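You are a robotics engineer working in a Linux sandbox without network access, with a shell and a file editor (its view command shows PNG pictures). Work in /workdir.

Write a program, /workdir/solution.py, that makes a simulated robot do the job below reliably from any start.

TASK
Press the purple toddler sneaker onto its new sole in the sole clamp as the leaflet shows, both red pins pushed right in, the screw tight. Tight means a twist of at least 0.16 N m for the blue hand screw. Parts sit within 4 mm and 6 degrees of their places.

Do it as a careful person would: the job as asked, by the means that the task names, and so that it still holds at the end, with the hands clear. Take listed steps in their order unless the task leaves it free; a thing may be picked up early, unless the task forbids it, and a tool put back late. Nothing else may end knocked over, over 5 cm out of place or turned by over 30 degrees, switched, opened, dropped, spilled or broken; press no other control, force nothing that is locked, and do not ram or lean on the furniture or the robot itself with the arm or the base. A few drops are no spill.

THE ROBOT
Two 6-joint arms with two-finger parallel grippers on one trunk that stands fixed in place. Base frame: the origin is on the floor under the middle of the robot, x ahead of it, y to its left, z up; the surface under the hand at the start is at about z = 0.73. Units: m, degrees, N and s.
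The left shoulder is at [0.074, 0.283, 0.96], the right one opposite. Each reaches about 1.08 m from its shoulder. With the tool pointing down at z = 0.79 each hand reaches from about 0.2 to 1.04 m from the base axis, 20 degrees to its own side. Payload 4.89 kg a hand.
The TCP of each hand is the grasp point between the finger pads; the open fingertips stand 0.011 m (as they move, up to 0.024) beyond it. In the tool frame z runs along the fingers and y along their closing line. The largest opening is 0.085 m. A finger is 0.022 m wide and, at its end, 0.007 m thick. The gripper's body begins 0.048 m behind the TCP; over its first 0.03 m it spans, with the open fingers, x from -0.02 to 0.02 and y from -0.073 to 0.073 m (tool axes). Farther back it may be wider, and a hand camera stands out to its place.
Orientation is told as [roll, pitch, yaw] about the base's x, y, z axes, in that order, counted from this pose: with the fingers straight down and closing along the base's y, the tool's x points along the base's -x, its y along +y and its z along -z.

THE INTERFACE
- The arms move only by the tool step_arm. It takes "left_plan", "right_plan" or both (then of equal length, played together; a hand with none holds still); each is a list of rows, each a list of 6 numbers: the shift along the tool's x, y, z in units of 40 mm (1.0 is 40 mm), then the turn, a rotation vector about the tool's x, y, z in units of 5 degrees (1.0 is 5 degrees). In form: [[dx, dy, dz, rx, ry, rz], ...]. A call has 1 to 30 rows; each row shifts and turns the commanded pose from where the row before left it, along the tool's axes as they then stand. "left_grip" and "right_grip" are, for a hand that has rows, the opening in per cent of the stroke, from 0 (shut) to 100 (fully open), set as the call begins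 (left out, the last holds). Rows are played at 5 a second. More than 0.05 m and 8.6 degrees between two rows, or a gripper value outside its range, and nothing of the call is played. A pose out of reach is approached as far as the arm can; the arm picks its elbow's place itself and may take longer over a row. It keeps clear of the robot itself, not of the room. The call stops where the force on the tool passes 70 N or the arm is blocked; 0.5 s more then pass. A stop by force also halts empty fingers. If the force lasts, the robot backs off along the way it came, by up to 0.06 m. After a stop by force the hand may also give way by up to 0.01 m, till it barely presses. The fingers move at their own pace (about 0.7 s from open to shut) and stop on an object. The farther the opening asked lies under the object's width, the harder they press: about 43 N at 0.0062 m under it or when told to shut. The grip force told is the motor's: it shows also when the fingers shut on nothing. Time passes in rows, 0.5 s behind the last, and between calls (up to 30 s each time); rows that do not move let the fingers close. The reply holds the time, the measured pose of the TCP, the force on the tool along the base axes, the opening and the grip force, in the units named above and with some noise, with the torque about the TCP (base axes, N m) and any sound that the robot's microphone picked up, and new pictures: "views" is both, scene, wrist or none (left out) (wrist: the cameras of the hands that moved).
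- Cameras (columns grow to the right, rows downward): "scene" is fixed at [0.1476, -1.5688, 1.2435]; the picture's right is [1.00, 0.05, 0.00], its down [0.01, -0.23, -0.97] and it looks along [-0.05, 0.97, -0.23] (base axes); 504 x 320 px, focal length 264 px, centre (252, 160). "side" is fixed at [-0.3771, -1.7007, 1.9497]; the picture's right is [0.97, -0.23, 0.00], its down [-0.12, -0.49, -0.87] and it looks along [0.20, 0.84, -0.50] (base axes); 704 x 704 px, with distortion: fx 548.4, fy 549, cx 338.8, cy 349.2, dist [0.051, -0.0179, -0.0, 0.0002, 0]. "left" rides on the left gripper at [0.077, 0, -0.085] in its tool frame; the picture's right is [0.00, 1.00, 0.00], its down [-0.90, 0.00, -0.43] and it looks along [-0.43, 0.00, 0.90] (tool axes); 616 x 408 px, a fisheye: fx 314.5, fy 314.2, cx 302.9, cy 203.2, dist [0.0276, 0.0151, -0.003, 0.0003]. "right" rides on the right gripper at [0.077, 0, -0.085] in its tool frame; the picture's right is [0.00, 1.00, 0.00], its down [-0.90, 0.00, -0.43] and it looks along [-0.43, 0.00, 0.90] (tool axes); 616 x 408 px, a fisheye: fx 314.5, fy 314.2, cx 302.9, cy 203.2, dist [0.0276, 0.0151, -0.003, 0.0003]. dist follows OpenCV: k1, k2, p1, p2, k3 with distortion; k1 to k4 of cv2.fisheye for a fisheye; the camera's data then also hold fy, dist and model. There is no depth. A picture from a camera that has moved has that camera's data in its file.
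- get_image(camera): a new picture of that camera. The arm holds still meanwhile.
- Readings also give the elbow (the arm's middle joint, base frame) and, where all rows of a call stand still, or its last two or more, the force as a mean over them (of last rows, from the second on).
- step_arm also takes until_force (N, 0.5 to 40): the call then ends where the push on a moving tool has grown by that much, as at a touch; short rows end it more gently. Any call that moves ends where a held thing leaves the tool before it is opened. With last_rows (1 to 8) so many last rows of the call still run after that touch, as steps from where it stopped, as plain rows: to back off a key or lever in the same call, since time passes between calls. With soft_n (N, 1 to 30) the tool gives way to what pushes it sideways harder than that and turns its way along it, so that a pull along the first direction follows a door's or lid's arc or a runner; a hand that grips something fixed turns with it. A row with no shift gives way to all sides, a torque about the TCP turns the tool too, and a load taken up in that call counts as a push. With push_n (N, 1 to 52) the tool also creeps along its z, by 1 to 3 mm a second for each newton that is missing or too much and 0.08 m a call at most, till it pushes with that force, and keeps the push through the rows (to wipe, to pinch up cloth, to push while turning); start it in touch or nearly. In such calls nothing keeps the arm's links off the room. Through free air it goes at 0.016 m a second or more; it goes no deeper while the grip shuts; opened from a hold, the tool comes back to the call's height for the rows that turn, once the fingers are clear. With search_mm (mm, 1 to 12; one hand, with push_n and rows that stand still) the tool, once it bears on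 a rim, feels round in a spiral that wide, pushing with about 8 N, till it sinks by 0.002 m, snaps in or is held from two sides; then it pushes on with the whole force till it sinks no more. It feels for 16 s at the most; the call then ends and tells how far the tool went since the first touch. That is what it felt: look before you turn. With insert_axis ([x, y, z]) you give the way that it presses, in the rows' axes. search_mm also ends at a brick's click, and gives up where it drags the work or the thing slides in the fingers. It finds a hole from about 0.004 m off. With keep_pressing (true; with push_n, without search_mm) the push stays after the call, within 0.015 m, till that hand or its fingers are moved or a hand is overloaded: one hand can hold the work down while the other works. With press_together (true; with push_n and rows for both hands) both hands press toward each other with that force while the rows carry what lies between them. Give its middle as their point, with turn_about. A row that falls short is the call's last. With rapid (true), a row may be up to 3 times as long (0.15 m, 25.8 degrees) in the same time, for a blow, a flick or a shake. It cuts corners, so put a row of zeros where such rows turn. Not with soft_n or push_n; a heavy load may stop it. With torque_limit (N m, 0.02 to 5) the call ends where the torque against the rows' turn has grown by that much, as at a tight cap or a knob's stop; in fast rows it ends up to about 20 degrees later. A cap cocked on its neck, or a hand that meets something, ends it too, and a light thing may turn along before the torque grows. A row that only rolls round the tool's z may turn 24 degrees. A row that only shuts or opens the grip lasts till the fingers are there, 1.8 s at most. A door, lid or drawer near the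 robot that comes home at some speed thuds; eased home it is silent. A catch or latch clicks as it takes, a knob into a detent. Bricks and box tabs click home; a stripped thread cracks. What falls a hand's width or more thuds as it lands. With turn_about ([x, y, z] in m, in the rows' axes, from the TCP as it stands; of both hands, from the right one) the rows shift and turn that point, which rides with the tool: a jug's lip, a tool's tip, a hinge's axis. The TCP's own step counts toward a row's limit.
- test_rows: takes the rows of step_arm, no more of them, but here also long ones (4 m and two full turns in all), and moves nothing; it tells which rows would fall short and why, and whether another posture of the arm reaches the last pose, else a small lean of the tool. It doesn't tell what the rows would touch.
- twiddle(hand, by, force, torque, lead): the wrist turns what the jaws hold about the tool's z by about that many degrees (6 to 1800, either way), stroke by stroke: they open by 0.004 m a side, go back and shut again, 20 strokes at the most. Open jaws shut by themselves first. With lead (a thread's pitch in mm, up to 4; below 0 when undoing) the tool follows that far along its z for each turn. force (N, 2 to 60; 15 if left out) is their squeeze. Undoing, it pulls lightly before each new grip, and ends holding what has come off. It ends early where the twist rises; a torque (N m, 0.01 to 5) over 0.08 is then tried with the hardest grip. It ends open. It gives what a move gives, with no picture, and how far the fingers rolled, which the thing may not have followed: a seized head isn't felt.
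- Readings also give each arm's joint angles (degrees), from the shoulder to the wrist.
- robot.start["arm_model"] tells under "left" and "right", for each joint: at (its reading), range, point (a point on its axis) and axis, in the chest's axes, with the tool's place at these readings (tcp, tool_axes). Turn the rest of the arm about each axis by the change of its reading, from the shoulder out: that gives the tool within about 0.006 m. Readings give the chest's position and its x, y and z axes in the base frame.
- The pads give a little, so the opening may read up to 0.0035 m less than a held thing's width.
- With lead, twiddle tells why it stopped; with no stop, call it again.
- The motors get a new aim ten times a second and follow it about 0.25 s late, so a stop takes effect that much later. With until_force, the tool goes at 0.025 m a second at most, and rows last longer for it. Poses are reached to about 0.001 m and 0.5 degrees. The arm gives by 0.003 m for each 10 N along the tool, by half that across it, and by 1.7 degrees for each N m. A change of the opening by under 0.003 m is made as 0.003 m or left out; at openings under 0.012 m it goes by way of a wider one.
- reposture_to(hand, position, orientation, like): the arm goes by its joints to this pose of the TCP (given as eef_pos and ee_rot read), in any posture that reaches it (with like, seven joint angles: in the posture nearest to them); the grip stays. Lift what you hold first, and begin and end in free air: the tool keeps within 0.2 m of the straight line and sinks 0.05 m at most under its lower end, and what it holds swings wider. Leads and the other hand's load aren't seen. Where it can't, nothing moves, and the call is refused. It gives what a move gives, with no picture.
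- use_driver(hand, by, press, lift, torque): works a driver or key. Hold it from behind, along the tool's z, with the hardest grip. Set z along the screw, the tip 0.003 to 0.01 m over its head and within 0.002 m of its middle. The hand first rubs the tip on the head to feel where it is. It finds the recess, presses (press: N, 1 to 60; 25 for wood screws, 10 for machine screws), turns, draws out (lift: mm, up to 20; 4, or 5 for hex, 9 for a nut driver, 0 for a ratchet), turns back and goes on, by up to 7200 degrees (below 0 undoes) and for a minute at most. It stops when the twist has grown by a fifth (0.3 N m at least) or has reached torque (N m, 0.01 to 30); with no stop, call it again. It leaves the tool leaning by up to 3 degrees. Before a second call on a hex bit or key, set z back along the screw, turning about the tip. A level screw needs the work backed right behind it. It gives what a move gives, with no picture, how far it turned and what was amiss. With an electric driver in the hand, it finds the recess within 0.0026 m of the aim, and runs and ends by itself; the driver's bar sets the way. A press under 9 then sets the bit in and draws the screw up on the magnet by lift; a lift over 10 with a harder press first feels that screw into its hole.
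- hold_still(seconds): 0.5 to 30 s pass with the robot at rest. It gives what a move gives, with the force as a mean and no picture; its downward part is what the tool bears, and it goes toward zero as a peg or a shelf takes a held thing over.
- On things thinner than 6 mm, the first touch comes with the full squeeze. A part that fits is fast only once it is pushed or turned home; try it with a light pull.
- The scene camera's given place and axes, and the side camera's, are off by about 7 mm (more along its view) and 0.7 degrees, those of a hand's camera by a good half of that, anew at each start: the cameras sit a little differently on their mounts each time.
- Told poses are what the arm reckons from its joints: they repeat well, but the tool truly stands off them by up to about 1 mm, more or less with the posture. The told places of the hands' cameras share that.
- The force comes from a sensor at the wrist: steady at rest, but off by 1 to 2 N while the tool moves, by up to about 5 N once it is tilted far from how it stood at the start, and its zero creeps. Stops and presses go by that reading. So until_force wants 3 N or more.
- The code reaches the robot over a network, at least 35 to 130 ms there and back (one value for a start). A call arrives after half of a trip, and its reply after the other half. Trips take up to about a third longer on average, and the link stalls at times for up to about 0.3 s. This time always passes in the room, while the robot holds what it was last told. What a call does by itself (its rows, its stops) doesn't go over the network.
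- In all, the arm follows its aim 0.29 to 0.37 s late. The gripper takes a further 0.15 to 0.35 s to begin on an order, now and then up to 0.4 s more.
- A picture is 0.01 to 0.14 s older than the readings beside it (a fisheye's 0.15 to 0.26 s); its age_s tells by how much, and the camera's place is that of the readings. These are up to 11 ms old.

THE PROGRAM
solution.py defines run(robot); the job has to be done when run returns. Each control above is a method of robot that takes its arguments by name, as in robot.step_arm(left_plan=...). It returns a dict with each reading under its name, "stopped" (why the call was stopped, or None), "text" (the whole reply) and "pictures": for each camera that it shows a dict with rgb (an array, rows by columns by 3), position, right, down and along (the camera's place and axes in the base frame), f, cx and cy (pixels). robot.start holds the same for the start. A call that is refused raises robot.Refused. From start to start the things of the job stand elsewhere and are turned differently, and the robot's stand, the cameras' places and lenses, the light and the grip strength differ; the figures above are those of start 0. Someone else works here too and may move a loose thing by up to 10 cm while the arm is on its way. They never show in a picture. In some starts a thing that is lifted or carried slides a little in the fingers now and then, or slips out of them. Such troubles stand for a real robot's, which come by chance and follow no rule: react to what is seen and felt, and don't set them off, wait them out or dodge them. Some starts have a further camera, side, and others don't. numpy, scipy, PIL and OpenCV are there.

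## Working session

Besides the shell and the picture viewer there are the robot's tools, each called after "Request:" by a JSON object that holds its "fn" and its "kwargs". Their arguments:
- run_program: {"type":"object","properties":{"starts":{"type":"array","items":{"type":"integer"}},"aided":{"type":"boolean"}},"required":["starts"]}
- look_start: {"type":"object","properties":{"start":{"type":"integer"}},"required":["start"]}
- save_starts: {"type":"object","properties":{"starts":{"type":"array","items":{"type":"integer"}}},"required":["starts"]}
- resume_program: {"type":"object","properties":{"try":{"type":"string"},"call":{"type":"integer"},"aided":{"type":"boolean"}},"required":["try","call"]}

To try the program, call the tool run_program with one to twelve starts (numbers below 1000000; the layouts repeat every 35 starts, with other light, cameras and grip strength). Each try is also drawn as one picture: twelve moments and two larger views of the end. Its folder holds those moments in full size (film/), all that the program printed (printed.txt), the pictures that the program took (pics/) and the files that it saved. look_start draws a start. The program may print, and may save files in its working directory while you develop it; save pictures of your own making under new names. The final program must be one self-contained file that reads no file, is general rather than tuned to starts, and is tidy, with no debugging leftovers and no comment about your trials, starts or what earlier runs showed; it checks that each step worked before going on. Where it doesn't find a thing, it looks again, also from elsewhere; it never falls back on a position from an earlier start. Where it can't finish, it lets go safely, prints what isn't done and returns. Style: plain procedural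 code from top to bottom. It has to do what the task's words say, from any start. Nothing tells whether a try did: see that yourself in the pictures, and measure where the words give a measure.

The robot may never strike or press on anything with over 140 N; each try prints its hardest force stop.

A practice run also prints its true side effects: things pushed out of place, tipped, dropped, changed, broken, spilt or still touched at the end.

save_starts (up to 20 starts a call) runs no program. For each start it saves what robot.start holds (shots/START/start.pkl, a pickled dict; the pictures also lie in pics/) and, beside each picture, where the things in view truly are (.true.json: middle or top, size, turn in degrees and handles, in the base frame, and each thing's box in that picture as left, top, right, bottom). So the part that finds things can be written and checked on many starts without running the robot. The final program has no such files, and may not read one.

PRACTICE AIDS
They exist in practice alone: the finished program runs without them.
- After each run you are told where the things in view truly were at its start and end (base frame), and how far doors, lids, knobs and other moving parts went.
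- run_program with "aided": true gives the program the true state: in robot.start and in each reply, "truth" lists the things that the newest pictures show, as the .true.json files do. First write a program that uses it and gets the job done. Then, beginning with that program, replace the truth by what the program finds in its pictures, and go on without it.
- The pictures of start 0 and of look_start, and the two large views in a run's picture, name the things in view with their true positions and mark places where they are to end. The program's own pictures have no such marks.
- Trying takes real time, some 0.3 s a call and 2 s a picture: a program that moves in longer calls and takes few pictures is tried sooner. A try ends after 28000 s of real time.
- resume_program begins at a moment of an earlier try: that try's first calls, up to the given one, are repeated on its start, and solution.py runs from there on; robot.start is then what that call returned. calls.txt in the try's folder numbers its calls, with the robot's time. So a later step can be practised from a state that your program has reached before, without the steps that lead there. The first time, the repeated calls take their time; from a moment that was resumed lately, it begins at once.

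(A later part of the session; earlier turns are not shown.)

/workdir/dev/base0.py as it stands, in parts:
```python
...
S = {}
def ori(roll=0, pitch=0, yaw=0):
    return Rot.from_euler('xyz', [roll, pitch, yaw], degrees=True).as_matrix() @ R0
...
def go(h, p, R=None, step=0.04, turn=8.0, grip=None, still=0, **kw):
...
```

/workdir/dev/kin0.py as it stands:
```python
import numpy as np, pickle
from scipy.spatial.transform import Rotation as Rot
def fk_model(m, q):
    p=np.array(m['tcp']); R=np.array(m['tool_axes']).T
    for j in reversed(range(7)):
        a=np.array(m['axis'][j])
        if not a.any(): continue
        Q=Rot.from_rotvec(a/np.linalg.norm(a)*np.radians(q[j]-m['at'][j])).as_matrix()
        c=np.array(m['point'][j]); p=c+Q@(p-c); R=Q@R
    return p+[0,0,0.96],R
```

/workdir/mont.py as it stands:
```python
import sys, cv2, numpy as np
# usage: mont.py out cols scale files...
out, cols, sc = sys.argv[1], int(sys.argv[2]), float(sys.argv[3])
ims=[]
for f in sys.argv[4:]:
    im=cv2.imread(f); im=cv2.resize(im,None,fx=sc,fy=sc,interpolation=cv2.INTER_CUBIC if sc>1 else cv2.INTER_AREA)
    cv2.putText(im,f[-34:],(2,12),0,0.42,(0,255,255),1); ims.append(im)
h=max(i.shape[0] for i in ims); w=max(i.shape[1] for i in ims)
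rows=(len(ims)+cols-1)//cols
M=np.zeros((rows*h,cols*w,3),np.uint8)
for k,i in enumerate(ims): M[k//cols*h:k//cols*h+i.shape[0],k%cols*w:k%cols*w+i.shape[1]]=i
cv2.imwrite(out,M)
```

View /workdir/v/a.png

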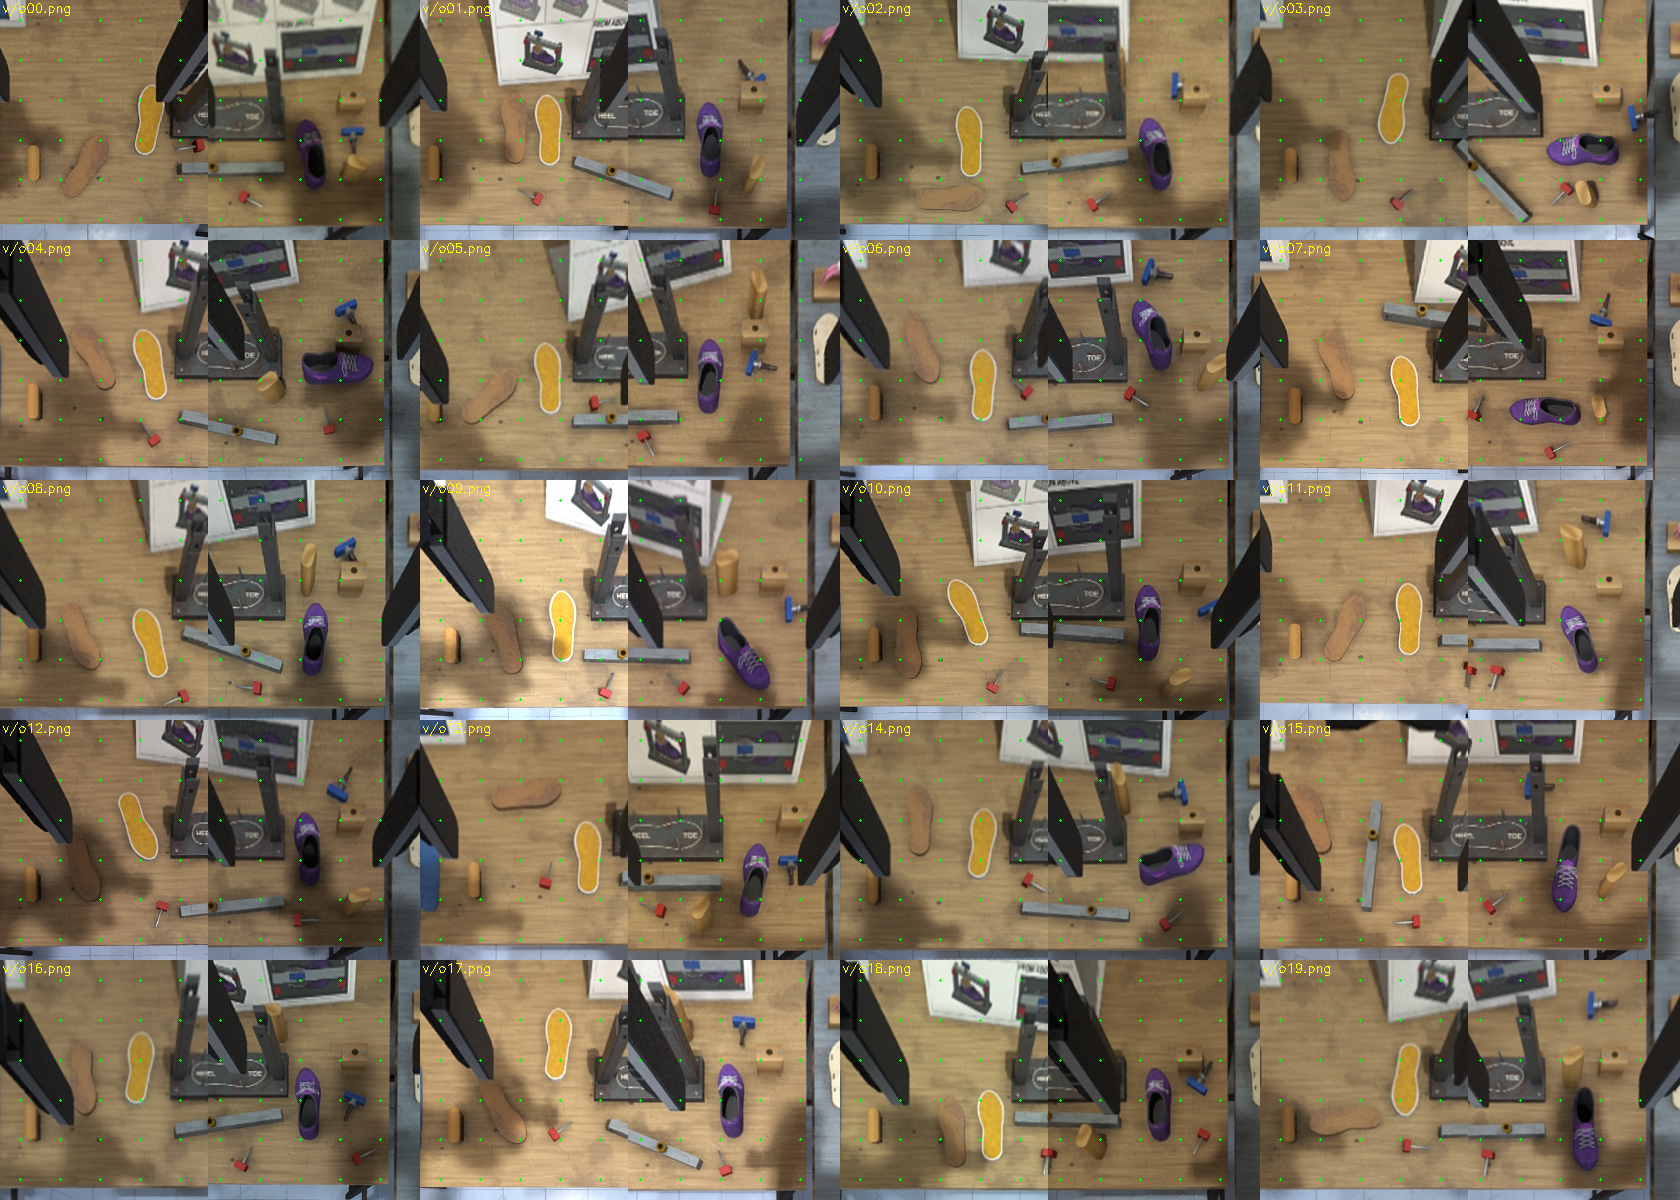

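View /workdir/v/b.png

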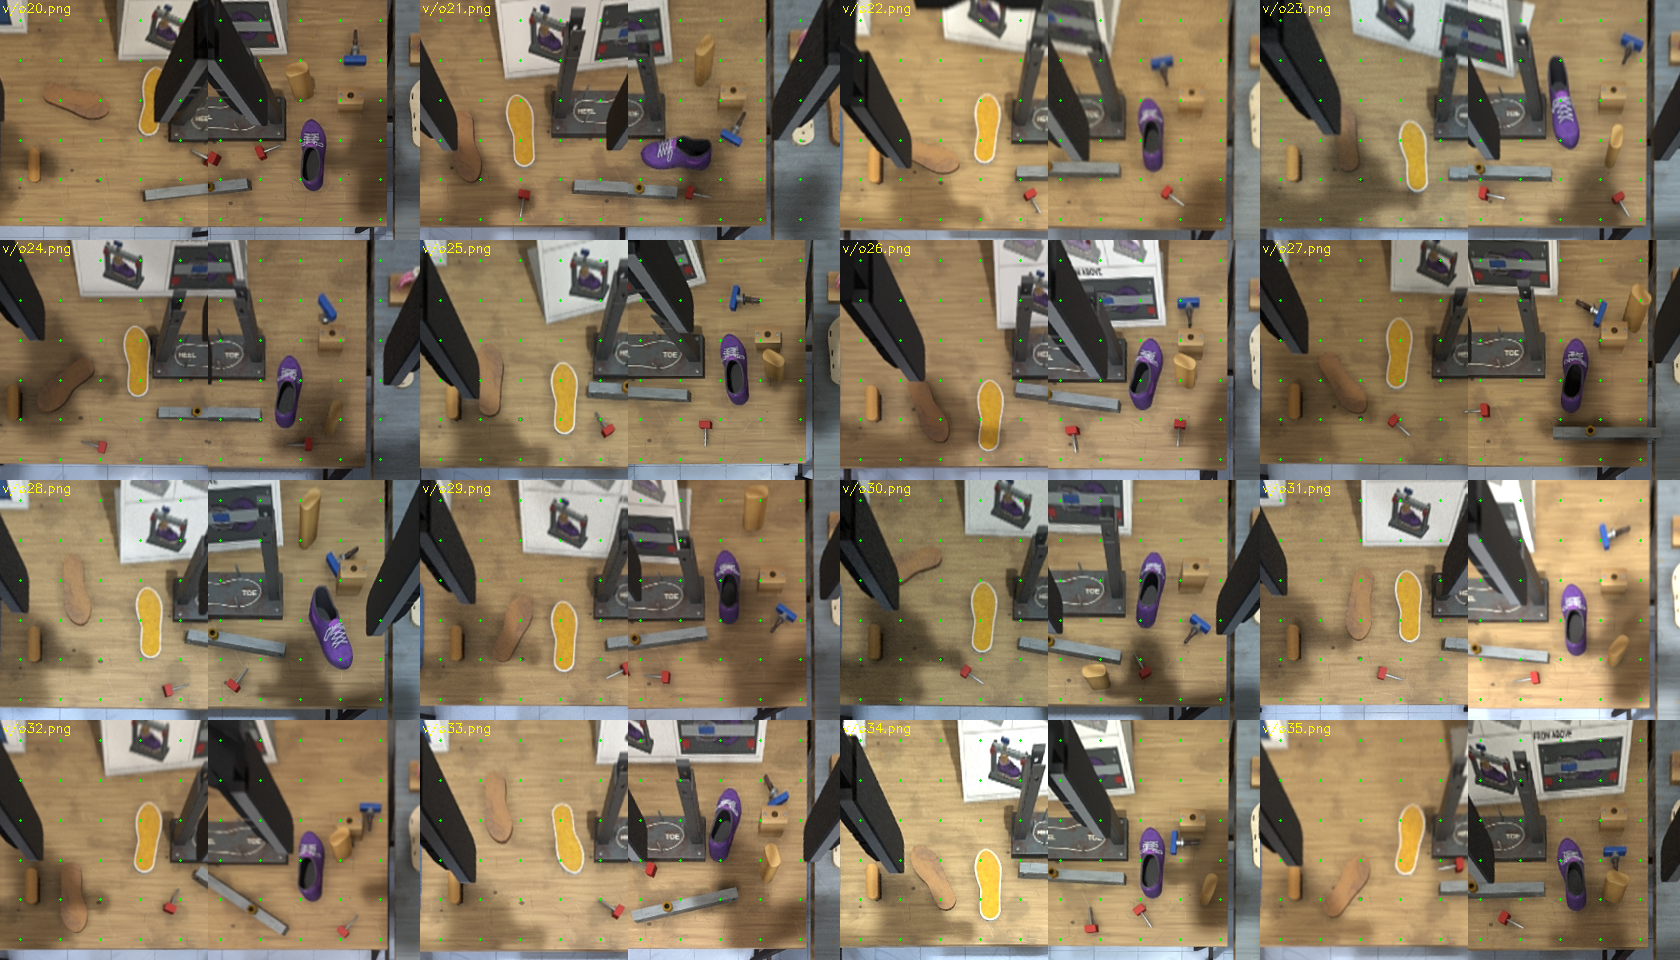

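```bash
cd /workdir; cat >> dev/base0.py <<'E'
def ik(h, p, R):
    s = 1.0 if h == 'right' else -1.0
    w = np.asarray(p) - 0.242 * R[:, 2] - np.array([0.06, -0.42 * s, 0.96])
    d = np.hypot(w[0], w[1])
    if d < 0.2: return None
    a = np.arctan2(w[1], w[0]) - s * np.arcsin(0.134 / d)
    f = np.array([np.cos(a), np.sin(a), 0]); l = np.array([-f[1], f[0], 0])
    n = np.cross(R[:, 2], l); sn = np.linalg.norm(n); n = n / max(sn, 1e-9)
    u, v = (w - 0.1 * n) @ f, (w - 0.1 * n)[2]
    c = (u * u + v * v - 0.425 ** 2 - 0.392 ** 2) / (2 * 0.425 * 0.392)
    if abs(c) > 1: return None
    q3 = np.arccos(c)
    q2 = np.arctan2(u, v) - np.arctan2(0.392 * np.sin(q3), 0.425 + 0.392 * c)
    q4 = q2 + q3 + np.arctan2(n[2], n @ f)
    q5 = np.arctan2(sn, s * (R[:, 2] @ l))
    q6 = s * np.arctan2(n @ R[:, 1], -n @ R[:, 0])
    return np.degrees([s * a, q2, q3, q4, q5, q6])
E
cd dev; python3 - <<'E'
exec(open('base0.py').read())
from kin0 import fk_model
s=pickle.load(open('../shots/0/start.pkl','rb'))
for h in ('left','right'):
  for q in ([20,40,0,60,130,70,50],[-10,20,0,80,60,120,-150]):
    p,R=fk_model(s['arm_model'][h],q); print(q,ik(h,p,R).round(2))
for z in (0.75,0.86,0.89,0.92,0.95,0.98):
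  for y in (-0.14,-0.02,0.0,0.02,0.04,0.1):
    o=[]
    for h in ('left','right'):
      for t in range(0,60):
        q=ik(h,[0.86,y,z],ori(0,-t,0))
        if q is not None and q[2]>4: o.append((t,round(q[2]))); break
    print(z,y,o)
E
```

```text
[20, 40, 0, 60, 130, 70, 50] [ 20.    40.    60.   130.01  70.01  50.01]
[-10, 20, 0, 80, 60, 120, -150] [ -10.     20.     80.01   60.01  120.01 -150.  ]
[20, 40, 0, 60, 130, 70, 50] [ 20.    40.    60.01 130.01  69.99  49.99]
[-10, 20, 0, 80, 60, 120, -150] [  -9.99   19.99   80.03   60.    119.99 -150.01]
0.75 -0.14 [(16, 6), (0, 51)]
0.75 -0.02 [(0, 21), (0, 32)]
0.75 0.0 [(0, 27), (0, 27)]
0.75 0.02 [(0, 32), (0, 21)]
0.75 0.04 [(0, 36), (0, 10)]
0.75 0.1 [(0, 46), (9, 10)]
0.86 -0.14 [(19, 10), (0, 47)]
0.86 -0.02 [(0, 7), (0, 25)]
0.86 0.0 [(0, 19), (0, 19)]
0.86 0.02 [(0, 25), (0, 7)]
0.86 0.04 [(0, 30), (3, 10)]
0.86 0.1 [(0, 41), (11, 5)]
0.89 -0.14 [(20, 9), (0, 44)]
0.89 -0.02 [(2, 11), (0, 21)]
0.89 0.0 [(0, 13), (0, 13)]
0.89 0.02 [(0, 21), (2, 11)]
0.89 0.04 [(0, 27), (4, 7)]
0.89 0.1 [(0, 39), (13, 9)]
0.92 -0.14 [(22, 10), (0, 41)]
0.92 -0.02 [(3, 5), (0, 15)]
0.92 0.0 [(1, 8), (1, 8)]
0.92 0.02 [(0, 15), (3, 5)]
0.92 0.04 [(0, 22), (6, 10)]
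0.92 0.1 [(0, 36), (15, 11)]
0.95 -0.14 [(24, 11), (0, 38)]
0.95 -0.02 [(5, 6), (1, 10)]
0.95 0.0 [(3, 9), (3, 9)]
0.95 0.02 [(1, 10), (5, 6)]
0.95 0.04 [(0, 16), (8, 10)]
0.95 0.1 [(0, 32), (16, 5)]
0.98 -0.14 [(26, 10), (0, 34)]
0.98 -0.02 [(8, 12), (3, 9)]
0.98 0.0 [(5, 7), (5, 7)]
0.98 0.02 [(3, 9), (8, 12)]
0.98 0.04 [(1, 9), (10, 9)]
0.98 0.1 [(0, 26), (19, 11)]
```

```bash
cd /workdir; cat >> dev/base0.py <<'E'
def tool(yaw=0, lean=0, toward=0):
    ax = np.array([np.sin(np.radians(toward)), -np.cos(np.radians(toward)), 0])
    return Rot.from_rotvec(ax * np.radians(lean)).as_matrix() @ ori(0, 0, yaw)
def at(h, p, R, pic=True):
    q = ik(h, p, R)
    if q is None or q[2] < 5 or abs(q[5]) > 174:
        print('unreachable', h, p, q); return
    r = go(h, p, R, still=2)
    print('at', h, p, r[h + '_eef_pos'], r[h + '_ee_rot'], r[h + '_joint angles'], r['time'])
    if pic:
        r = S['robot'].get_image(camera=h)
        S.setdefault('log', []).append((h, r))
        return r
E
cat > dev/m.py <<'E'
def run(robot):
    S['robot'] = robot; S['r'] = robot.start
    at('left', [0.6, 0.45, 1.05], tool(0), False)
    h='right'
    r=at(h, [0.88, -0.1, 1.05], tool(0, 25))
    L=[t for t in r['truth'] if 'press leaf' in t['name']][0]; print(r['truth'])
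    at(h, [0.80, -0.25, 1.0], tool(0, 0))
    at(h, [0.80, -0.25, 0.95], tool(60, 0))
    at(h, [0.80, -0.25, 0.95], tool(130, 0))
    at(h, [0.80, -0.25, 0.9], tool(0, 0))
    at(h, [0.80, -0.25, 0.95], tool(-60, 0))
    at(h, [0.80, -0.25, 0.95], tool(-130, 0))
    at(h, [0.84, -0.41, 0.83], tool(0, 0))
    at(h, [0.87, -0.41, 0.80], tool(0, -20))
    at(h, [0.85, -0.40, 0.80], tool(90, 0))
    at(h, [0.85, -0.42, 0.80], tool(170, 0))
    at(h, [0.89, -0.33, 0.83], tool(0, -5))
    at(h, [0.80, -0.26, 0.87], tool(0, -25))
    at(h, [0.77, -0.24, 0.87], tool(90, 0))
    at(h, [0.77, -0.28, 0.87], tool(-88, 0))
    at(h, [0.77, -0.26, 0.87], tool(0, 30))
    at(h, [0.69, -0.24, 0.85], tool(0, -25))
    at(h, [0.66, -0.24, 0.85], tool(0, 10))
    at(h, [0.63, -0.24, 0.85], tool(0, 40))
    at(h, [0.67, -0.24, 0.85], tool(-90, 0))
    at(h, [0.67, -0.23, 0.85], tool(80, 0))
    at(h, [0.72, -0.04, 0.87], tool(-47, -20,-47))
    at(h, [0.70, -0.04, 0.86], tool(-47, 30,-47))
    at(h, [0.62, -0.12, 0.80], tool(-47, 30,-47))
    at(h, [0.72, -0.1, 0.95], tool(0, 20))
    at(h, [0.86, -0.1, 0.94], tool(0, 0))
    at(h, [0.86, -0.1, 0.94], tool(90, 0))
    at(h, [0.86, -0.05, 0.92], tool(45, 0))
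    at(h, [0.86, -0.12, 0.93], tool(-90, 0))
    at(h, [0.84, -0.07, 0.93], tool(-150, 0))
    at(h, [0.80, -0.02, 0.92], tool(0, 25))
    at(h, [0.76, -0.02, 0.90], tool(0, 45))
    at(h, [0.80, -0.14, 0.90], tool(0, 50))
    at(h, [0.80, 0.08, 0.90], tool(0, 50))
    at(h, [0.80, -0.1, 1.0], tool(0, 30), False)
    c=np.array(L['centre'])
    for dy in (-0.1,0,0.09):
        at(h, c+[-0.075,dy,0.075], tool(0,30))
        at(h, c+[-0.135,dy,0.0], tool(0,35))
    at(h, [0.80, -0.1, 1.0], tool(0, 30), False)
    at(h, [0.6, -0.45, 1.05], tool(0), False)
    h='left'
    at(h, [0.80, 0.25, 1.0], tool(0, 0))
    at(h, [0.80, 0.25, 0.95], tool(60, 0))
    at(h, [0.80, 0.25, 0.95], tool(130, 0))
    at(h, [0.80, 0.25, 0.9], tool(0, 0))
    at(h, [0.80, 0.25, 0.95], tool(-60, 0))
    at(h, [0.80, 0.25, 0.95], tool(-130, 0))
    at(h, [0.745, 0.32, 0.83], tool(-90, -20,-90))
    at(h, [0.745, 0.35, 0.81], tool(-90, 30,-90))
    at(h, [0.885, 0.20, 0.83], tool(-90, -5,-90))
    at(h, [0.885, 0.22, 0.81], tool(-90, 30,-90))
    at(h, [0.67, 0.18, 0.80], tool(-50, -20,-50))
    at(h, [0.67, 0.19, 0.79], tool(40, -20,40))
    at(h, [0.66, 0.19, 0.80], tool(40, 35,40))
    at(h, [0.75, 0.1, 0.95], tool(0, 10))
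    at(h, [0.86, 0.08, 0.94], tool(0, 0))
    at(h, [0.86, 0.06, 0.94], tool(-90, 0))
    at(h, [0.86, 0.08, 0.94], tool(85, 0))
    pickle.dump(S['log'], open('log.pkl', 'wb'))
E
cat dev/base0.py dev/m.py > solution.py
```

```text
(no output)
```

Request:
{"fn": "run_program", "kwargs": {"starts": [3], "aided": true}}

```text
start 3: the program ran to its end; ended at 178 s after 114 calls; force stops 0; side effects: none; picture: runs/004_start3/film.png
truly, at the start (base frame, m): shaped foam pad middle [0.744, 0.345, 0.735], turned -176.0 degrees; small white sole middle [0.885, 0.213, 0.735], turned 170.0 degrees; purple toddler sneaker middle [0.767, -0.262, 0.758], turned 86.0 degrees; wooden pressing block middle [0.656, -0.277, 0.765], turned -164.0 degrees; cross beam middle [0.701, -0.034, 0.745], turned -137.0 degrees; red lock pin middle [0.662, 0.188, 0.739], turned -140.0 degrees; red lock pin middle [0.662, -0.205, 0.739], turned 45.0 degrees; blue hand screw middle [0.854, -0.412, 0.742], turned -169.0 degrees; small polishing brush middle [0.74, 0.465, 0.741], turned 0.0 degrees; left cream footbed middle [0.875, -0.51, 0.734], turned 0.0 degrees; blue kit box right front ear middle [0.702, 0.581, 0.731], turned to -0.0 degrees (shut 90.0, open 0.0)
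truly, at the end (base frame, m): shaped foam pad middle [0.744, 0.345, 0.735], turned -176.0 degrees; small white sole middle [0.885, 0.213, 0.735], turned 170.0 degrees; purple toddler sneaker middle [0.767, -0.262, 0.758], turned 86.0 degrees; wooden pressing block middle [0.656, -0.277, 0.765], turned -164.0 degrees; cross beam middle [0.701, -0.034, 0.745], turned -137.0 degrees; red lock pin middle [0.662, 0.188, 0.739], turned -140.0 degrees; red lock pin middle [0.662, -0.205, 0.739], turned 45.0 degrees; blue hand screw middle [0.854, -0.412, 0.742], turned -169.0 degrees; press leaflet middle [1.093, -0.098, 0.863], turned -95.0 degrees; left cream footbed middle [0.875, -0.51, 0.734], turned 0.0 degrees; left cork midsole middle [0.875, -0.608, 0.736], turned 0.0 degrees; small polishing brush middle [0.74, 0.465, 0.741], turned 0.0 degrees
truly, parts that move: blue kit box right front ear turns from 90 (shut) to 0 (open) degrees: -0 at the start, -0 to -0 on the way, -0 at the end; blue kit box right side turns from 90 (shut) to 0 (open) degrees: 0 at the start, 0 to 0 on the way, 0 at the end; blue kit box inner wall turns from 90 (shut) to 0 (open) degrees: 0 at the start, 0 to 0 on the way, 0 at the end; blue kit box wall top turns from 90 (shut) to 0 (open) degrees: -0 at the start, -0 to -0 on the way, -0 at the end; blue kit box front wall turns from 90 (shut) to 0 (open) degrees: -0 at the start, -0 to -0 on the way, -0 at the end; blue kit box right back ear turns from 90 (shut) to 0 (open) degrees: 0 at the start, 0 to 0 on the way, 0 at the end; blue kit box right lid wing turns from 90 (shut) to 0 (open) degrees: 0 at the start, 0 to 0 on the way, 0 at the end
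0.8632] [0.2, -35.0, 0.0] [13.6, 61.1, 0.0, 52.9, 148.3, 97.6, 11.2] 118.4
unreachable right [ 1.018 -0.008  0.938] None
at right [ 0.958 -0.008  0.863] [0.9587, -0.0079, 0.8624] [0.2, -34.9, 0.0] [19.5, 68.2, 0.0, 38.3, 140.0, 100.9, 16.2] 120.2
at right [0.8, -0.1, 1.0] [0.7989, -0.0986, 1.0005] [0.0, -30.0, -0.3] [16.4, 33.6, 0.0, 79.3, 141.8, 98.3, 14.6] 122.7
at right [0.6, -0.45, 1.05] [0.6001, -0.4502, 1.0505] [0.0, -0.1, 0.1] [-17.5, 5.7, 0.0, 97.6, 103.4, 90.0, -17.7] 126.0
at left [0.8, 0.25, 1.0] [0.8003, 0.2506, 0.9996] [0.0, 0.0, 0.0] [2.7, 37.6, 0.0, 60.5, 98.1, 90.0, 2.7] 128.7
at left [0.8, 0.25, 0.95] [0.8002, 0.2503, 0.9502] [0.1, 0.1, 60.2] [2.7, 39.1, 0.0, 65.2, 104.2, 89.9, 63.0] 131.6
at left [0.8, 0.25, 0.95] [0.8001, 0.2503, 0.9504] [0.2, 0.1, 129.9] [2.7, 39.1, 0.0, 65.4, 104.3, 89.8, 132.6] 134.6
at left [0.8, 0.25, 0.9] [0.8001, 0.2505, 0.8988] [0.2, -0.2, 0.0] [2.8, 41.3, 0.0, 69.5, 110.9, 90.2, 2.8] 139.2
at left [0.8, 0.25, 0.95] [0.8, 0.2504, 0.9509] [0.1, -0.1, -59.8] [2.7, 38.9, 0.0, 65.5, 104.6, 90.0, -57.1] 142.1
at left [0.8, 0.25, 0.95] [0.8, 0.25, 0.9498] [0.1, -0.1, -130.3] [2.7, 39.1, 0.0, 65.4, 104.5, 89.9, -127.6] 145.1
at left [0.745, 0.32, 0.83] [0.7442, 0.3203, 0.8298] [0.1, 20.4, -89.7] [4.2, 40.3, 0.0, 84.7, 123.4, 110.3, -85.3] 147.5
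at left [0.745, 0.35, 0.81] [0.7448, 0.3503, 0.8098] [-0.4, -30.3, -89.8] [-15.6, 40.2, 0.0, 89.4, 120.3, 61.0, -107.9] 150.2
at left [0.885, 0.2, 0.83] [0.8848, 0.199, 0.8308] [0.2, 5.0, -90.0] [7.4, 60.2, 0.0, 44.3, 104.1, 94.9, -82.6] 152.6
at left [0.885, 0.22, 0.81] [0.8846, 0.2204, 0.8094] [0.0, -30.0, -90.1] [-3.9, 58.1, 0.0, 56.3, 112.1, 60.0, -94.5] 154.8
at left [0.67, 0.18, 0.8] [0.6705, 0.1798, 0.8005] [0.3, 20.0, -50.0] [14.1, 43.3, 0.0, 79.6, 106.7, 101.8, -34.3] 157.7
at left [0.67, 0.19, 0.79] [0.6695, 0.1893, 0.7904] [0.2, 20.3, 40.3] [3.6, 40.7, 0.0, 86.9, 112.5, 76.2, 42.0] 161.3
at left [0.66, 0.19, 0.8] [0.6602, 0.1908, 0.799] [-0.2, -35.1, 40.1] [19.6, 38.5, 0.0, 108.7, 166.9, 119.6, 54.4] 164.0
at left [0.75, 0.1, 0.95] [0.7497, 0.1001, 0.9503] [0.0, -9.8, 0.2] [15.6, 35.0, 0.0, 75.2, 119.7, 92.7, 15.6] 166.4
at left [0.86, 0.08, 0.94] [0.8601, 0.0794, 0.9401] [0.1, -0.1, -0.2] [14.2, 59.6, 0.0, 29.3, 89.1, 90.1, 14.0] 168.3
at left [0.86, 0.06, 0.94] [0.8606, 0.0596, 0.9401] [0.0, -0.2, -90.0] [15.4, 62.2, 0.0, 24.3, 86.6, 89.8, -74.6] 171.9
at left [0.86, 0.08, 0.94] [0.86, 0.0804, 0.9396] [0.2, -0.2, 85.1] [14.2, 59.9, 0.0, 28.8, 88.5, 90.2, 99.3] 177.5
```

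```bash
cd /workdir; grep -n "unreach\|STOP" runs/004_start3/printed.txt; grep -o "{'name': 'press leaflet[^}]*}" runs/004_start3/printed.txt; mkdir -p v/s3; python3 - <<'E'
import pickle,cv2
L=pickle.load(open('runs/004_start3/log.pkl','rb'))
names=set()
for i,(h,r) in enumerate(L):
    cv2.imwrite(f'v/s3/{i:02d}.png',r['pictures'][h]['rgb'][:,:,::-1])
    for t in r['truth']: names.add(t['name'])
print(len(L),names); print({k:v for k,v in L[0][1].items() if k not in('pictures','truth')})
E
python3 mont.py v/a.png 3 1 v/s3/0[1-9].png v/s3/1[0-2].png; python3 mont.py v/b.png 3 1 v/s3/1[3-9].png v/s3/2[0-4].png;  python3 mont.py v/c.png 3 1 v/s3/2[5-9].png v/s3/3[0-3].png
```

```text
13:unreachable right [0.85, -0.42, 0.8] [  -9.76574051   51.37689499   66.4990044   117.87589939   90.
43:unreachable right [ 1.018 -0.008  0.938] None
{'name': 'press leaflet', 'centre': [1.093, -0.098, 0.863], 'size': [0.42, 0.193, 0.265], 'yaw': -95.0, 'tilt': 0, 'foot_top_z': [0.73, 0.995]}
55 {'wooden pressing block', 'blue kit box', 'small white sole', 'blue kit box right front ear', 'press leaflet', 'left cream footbed', 'pink flower strap', 'red lock pin', 'blue kit box right side', 'small polishing brush', 'left black outsole', 'blue kit box wall top', 'blue kit box right back ear', 'purple toddler sneaker', 'blue kit box right lid wing', 'blue hand screw', 'cross beam', 'shaped foam pad', 'blue kit box inner wall', 'blue kit box front wall', 'pink heel cup', 'pink buckle strap', 'left cork midsole'}
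{'stopped': None, 'text': 'taken', 'taken': ''}
```

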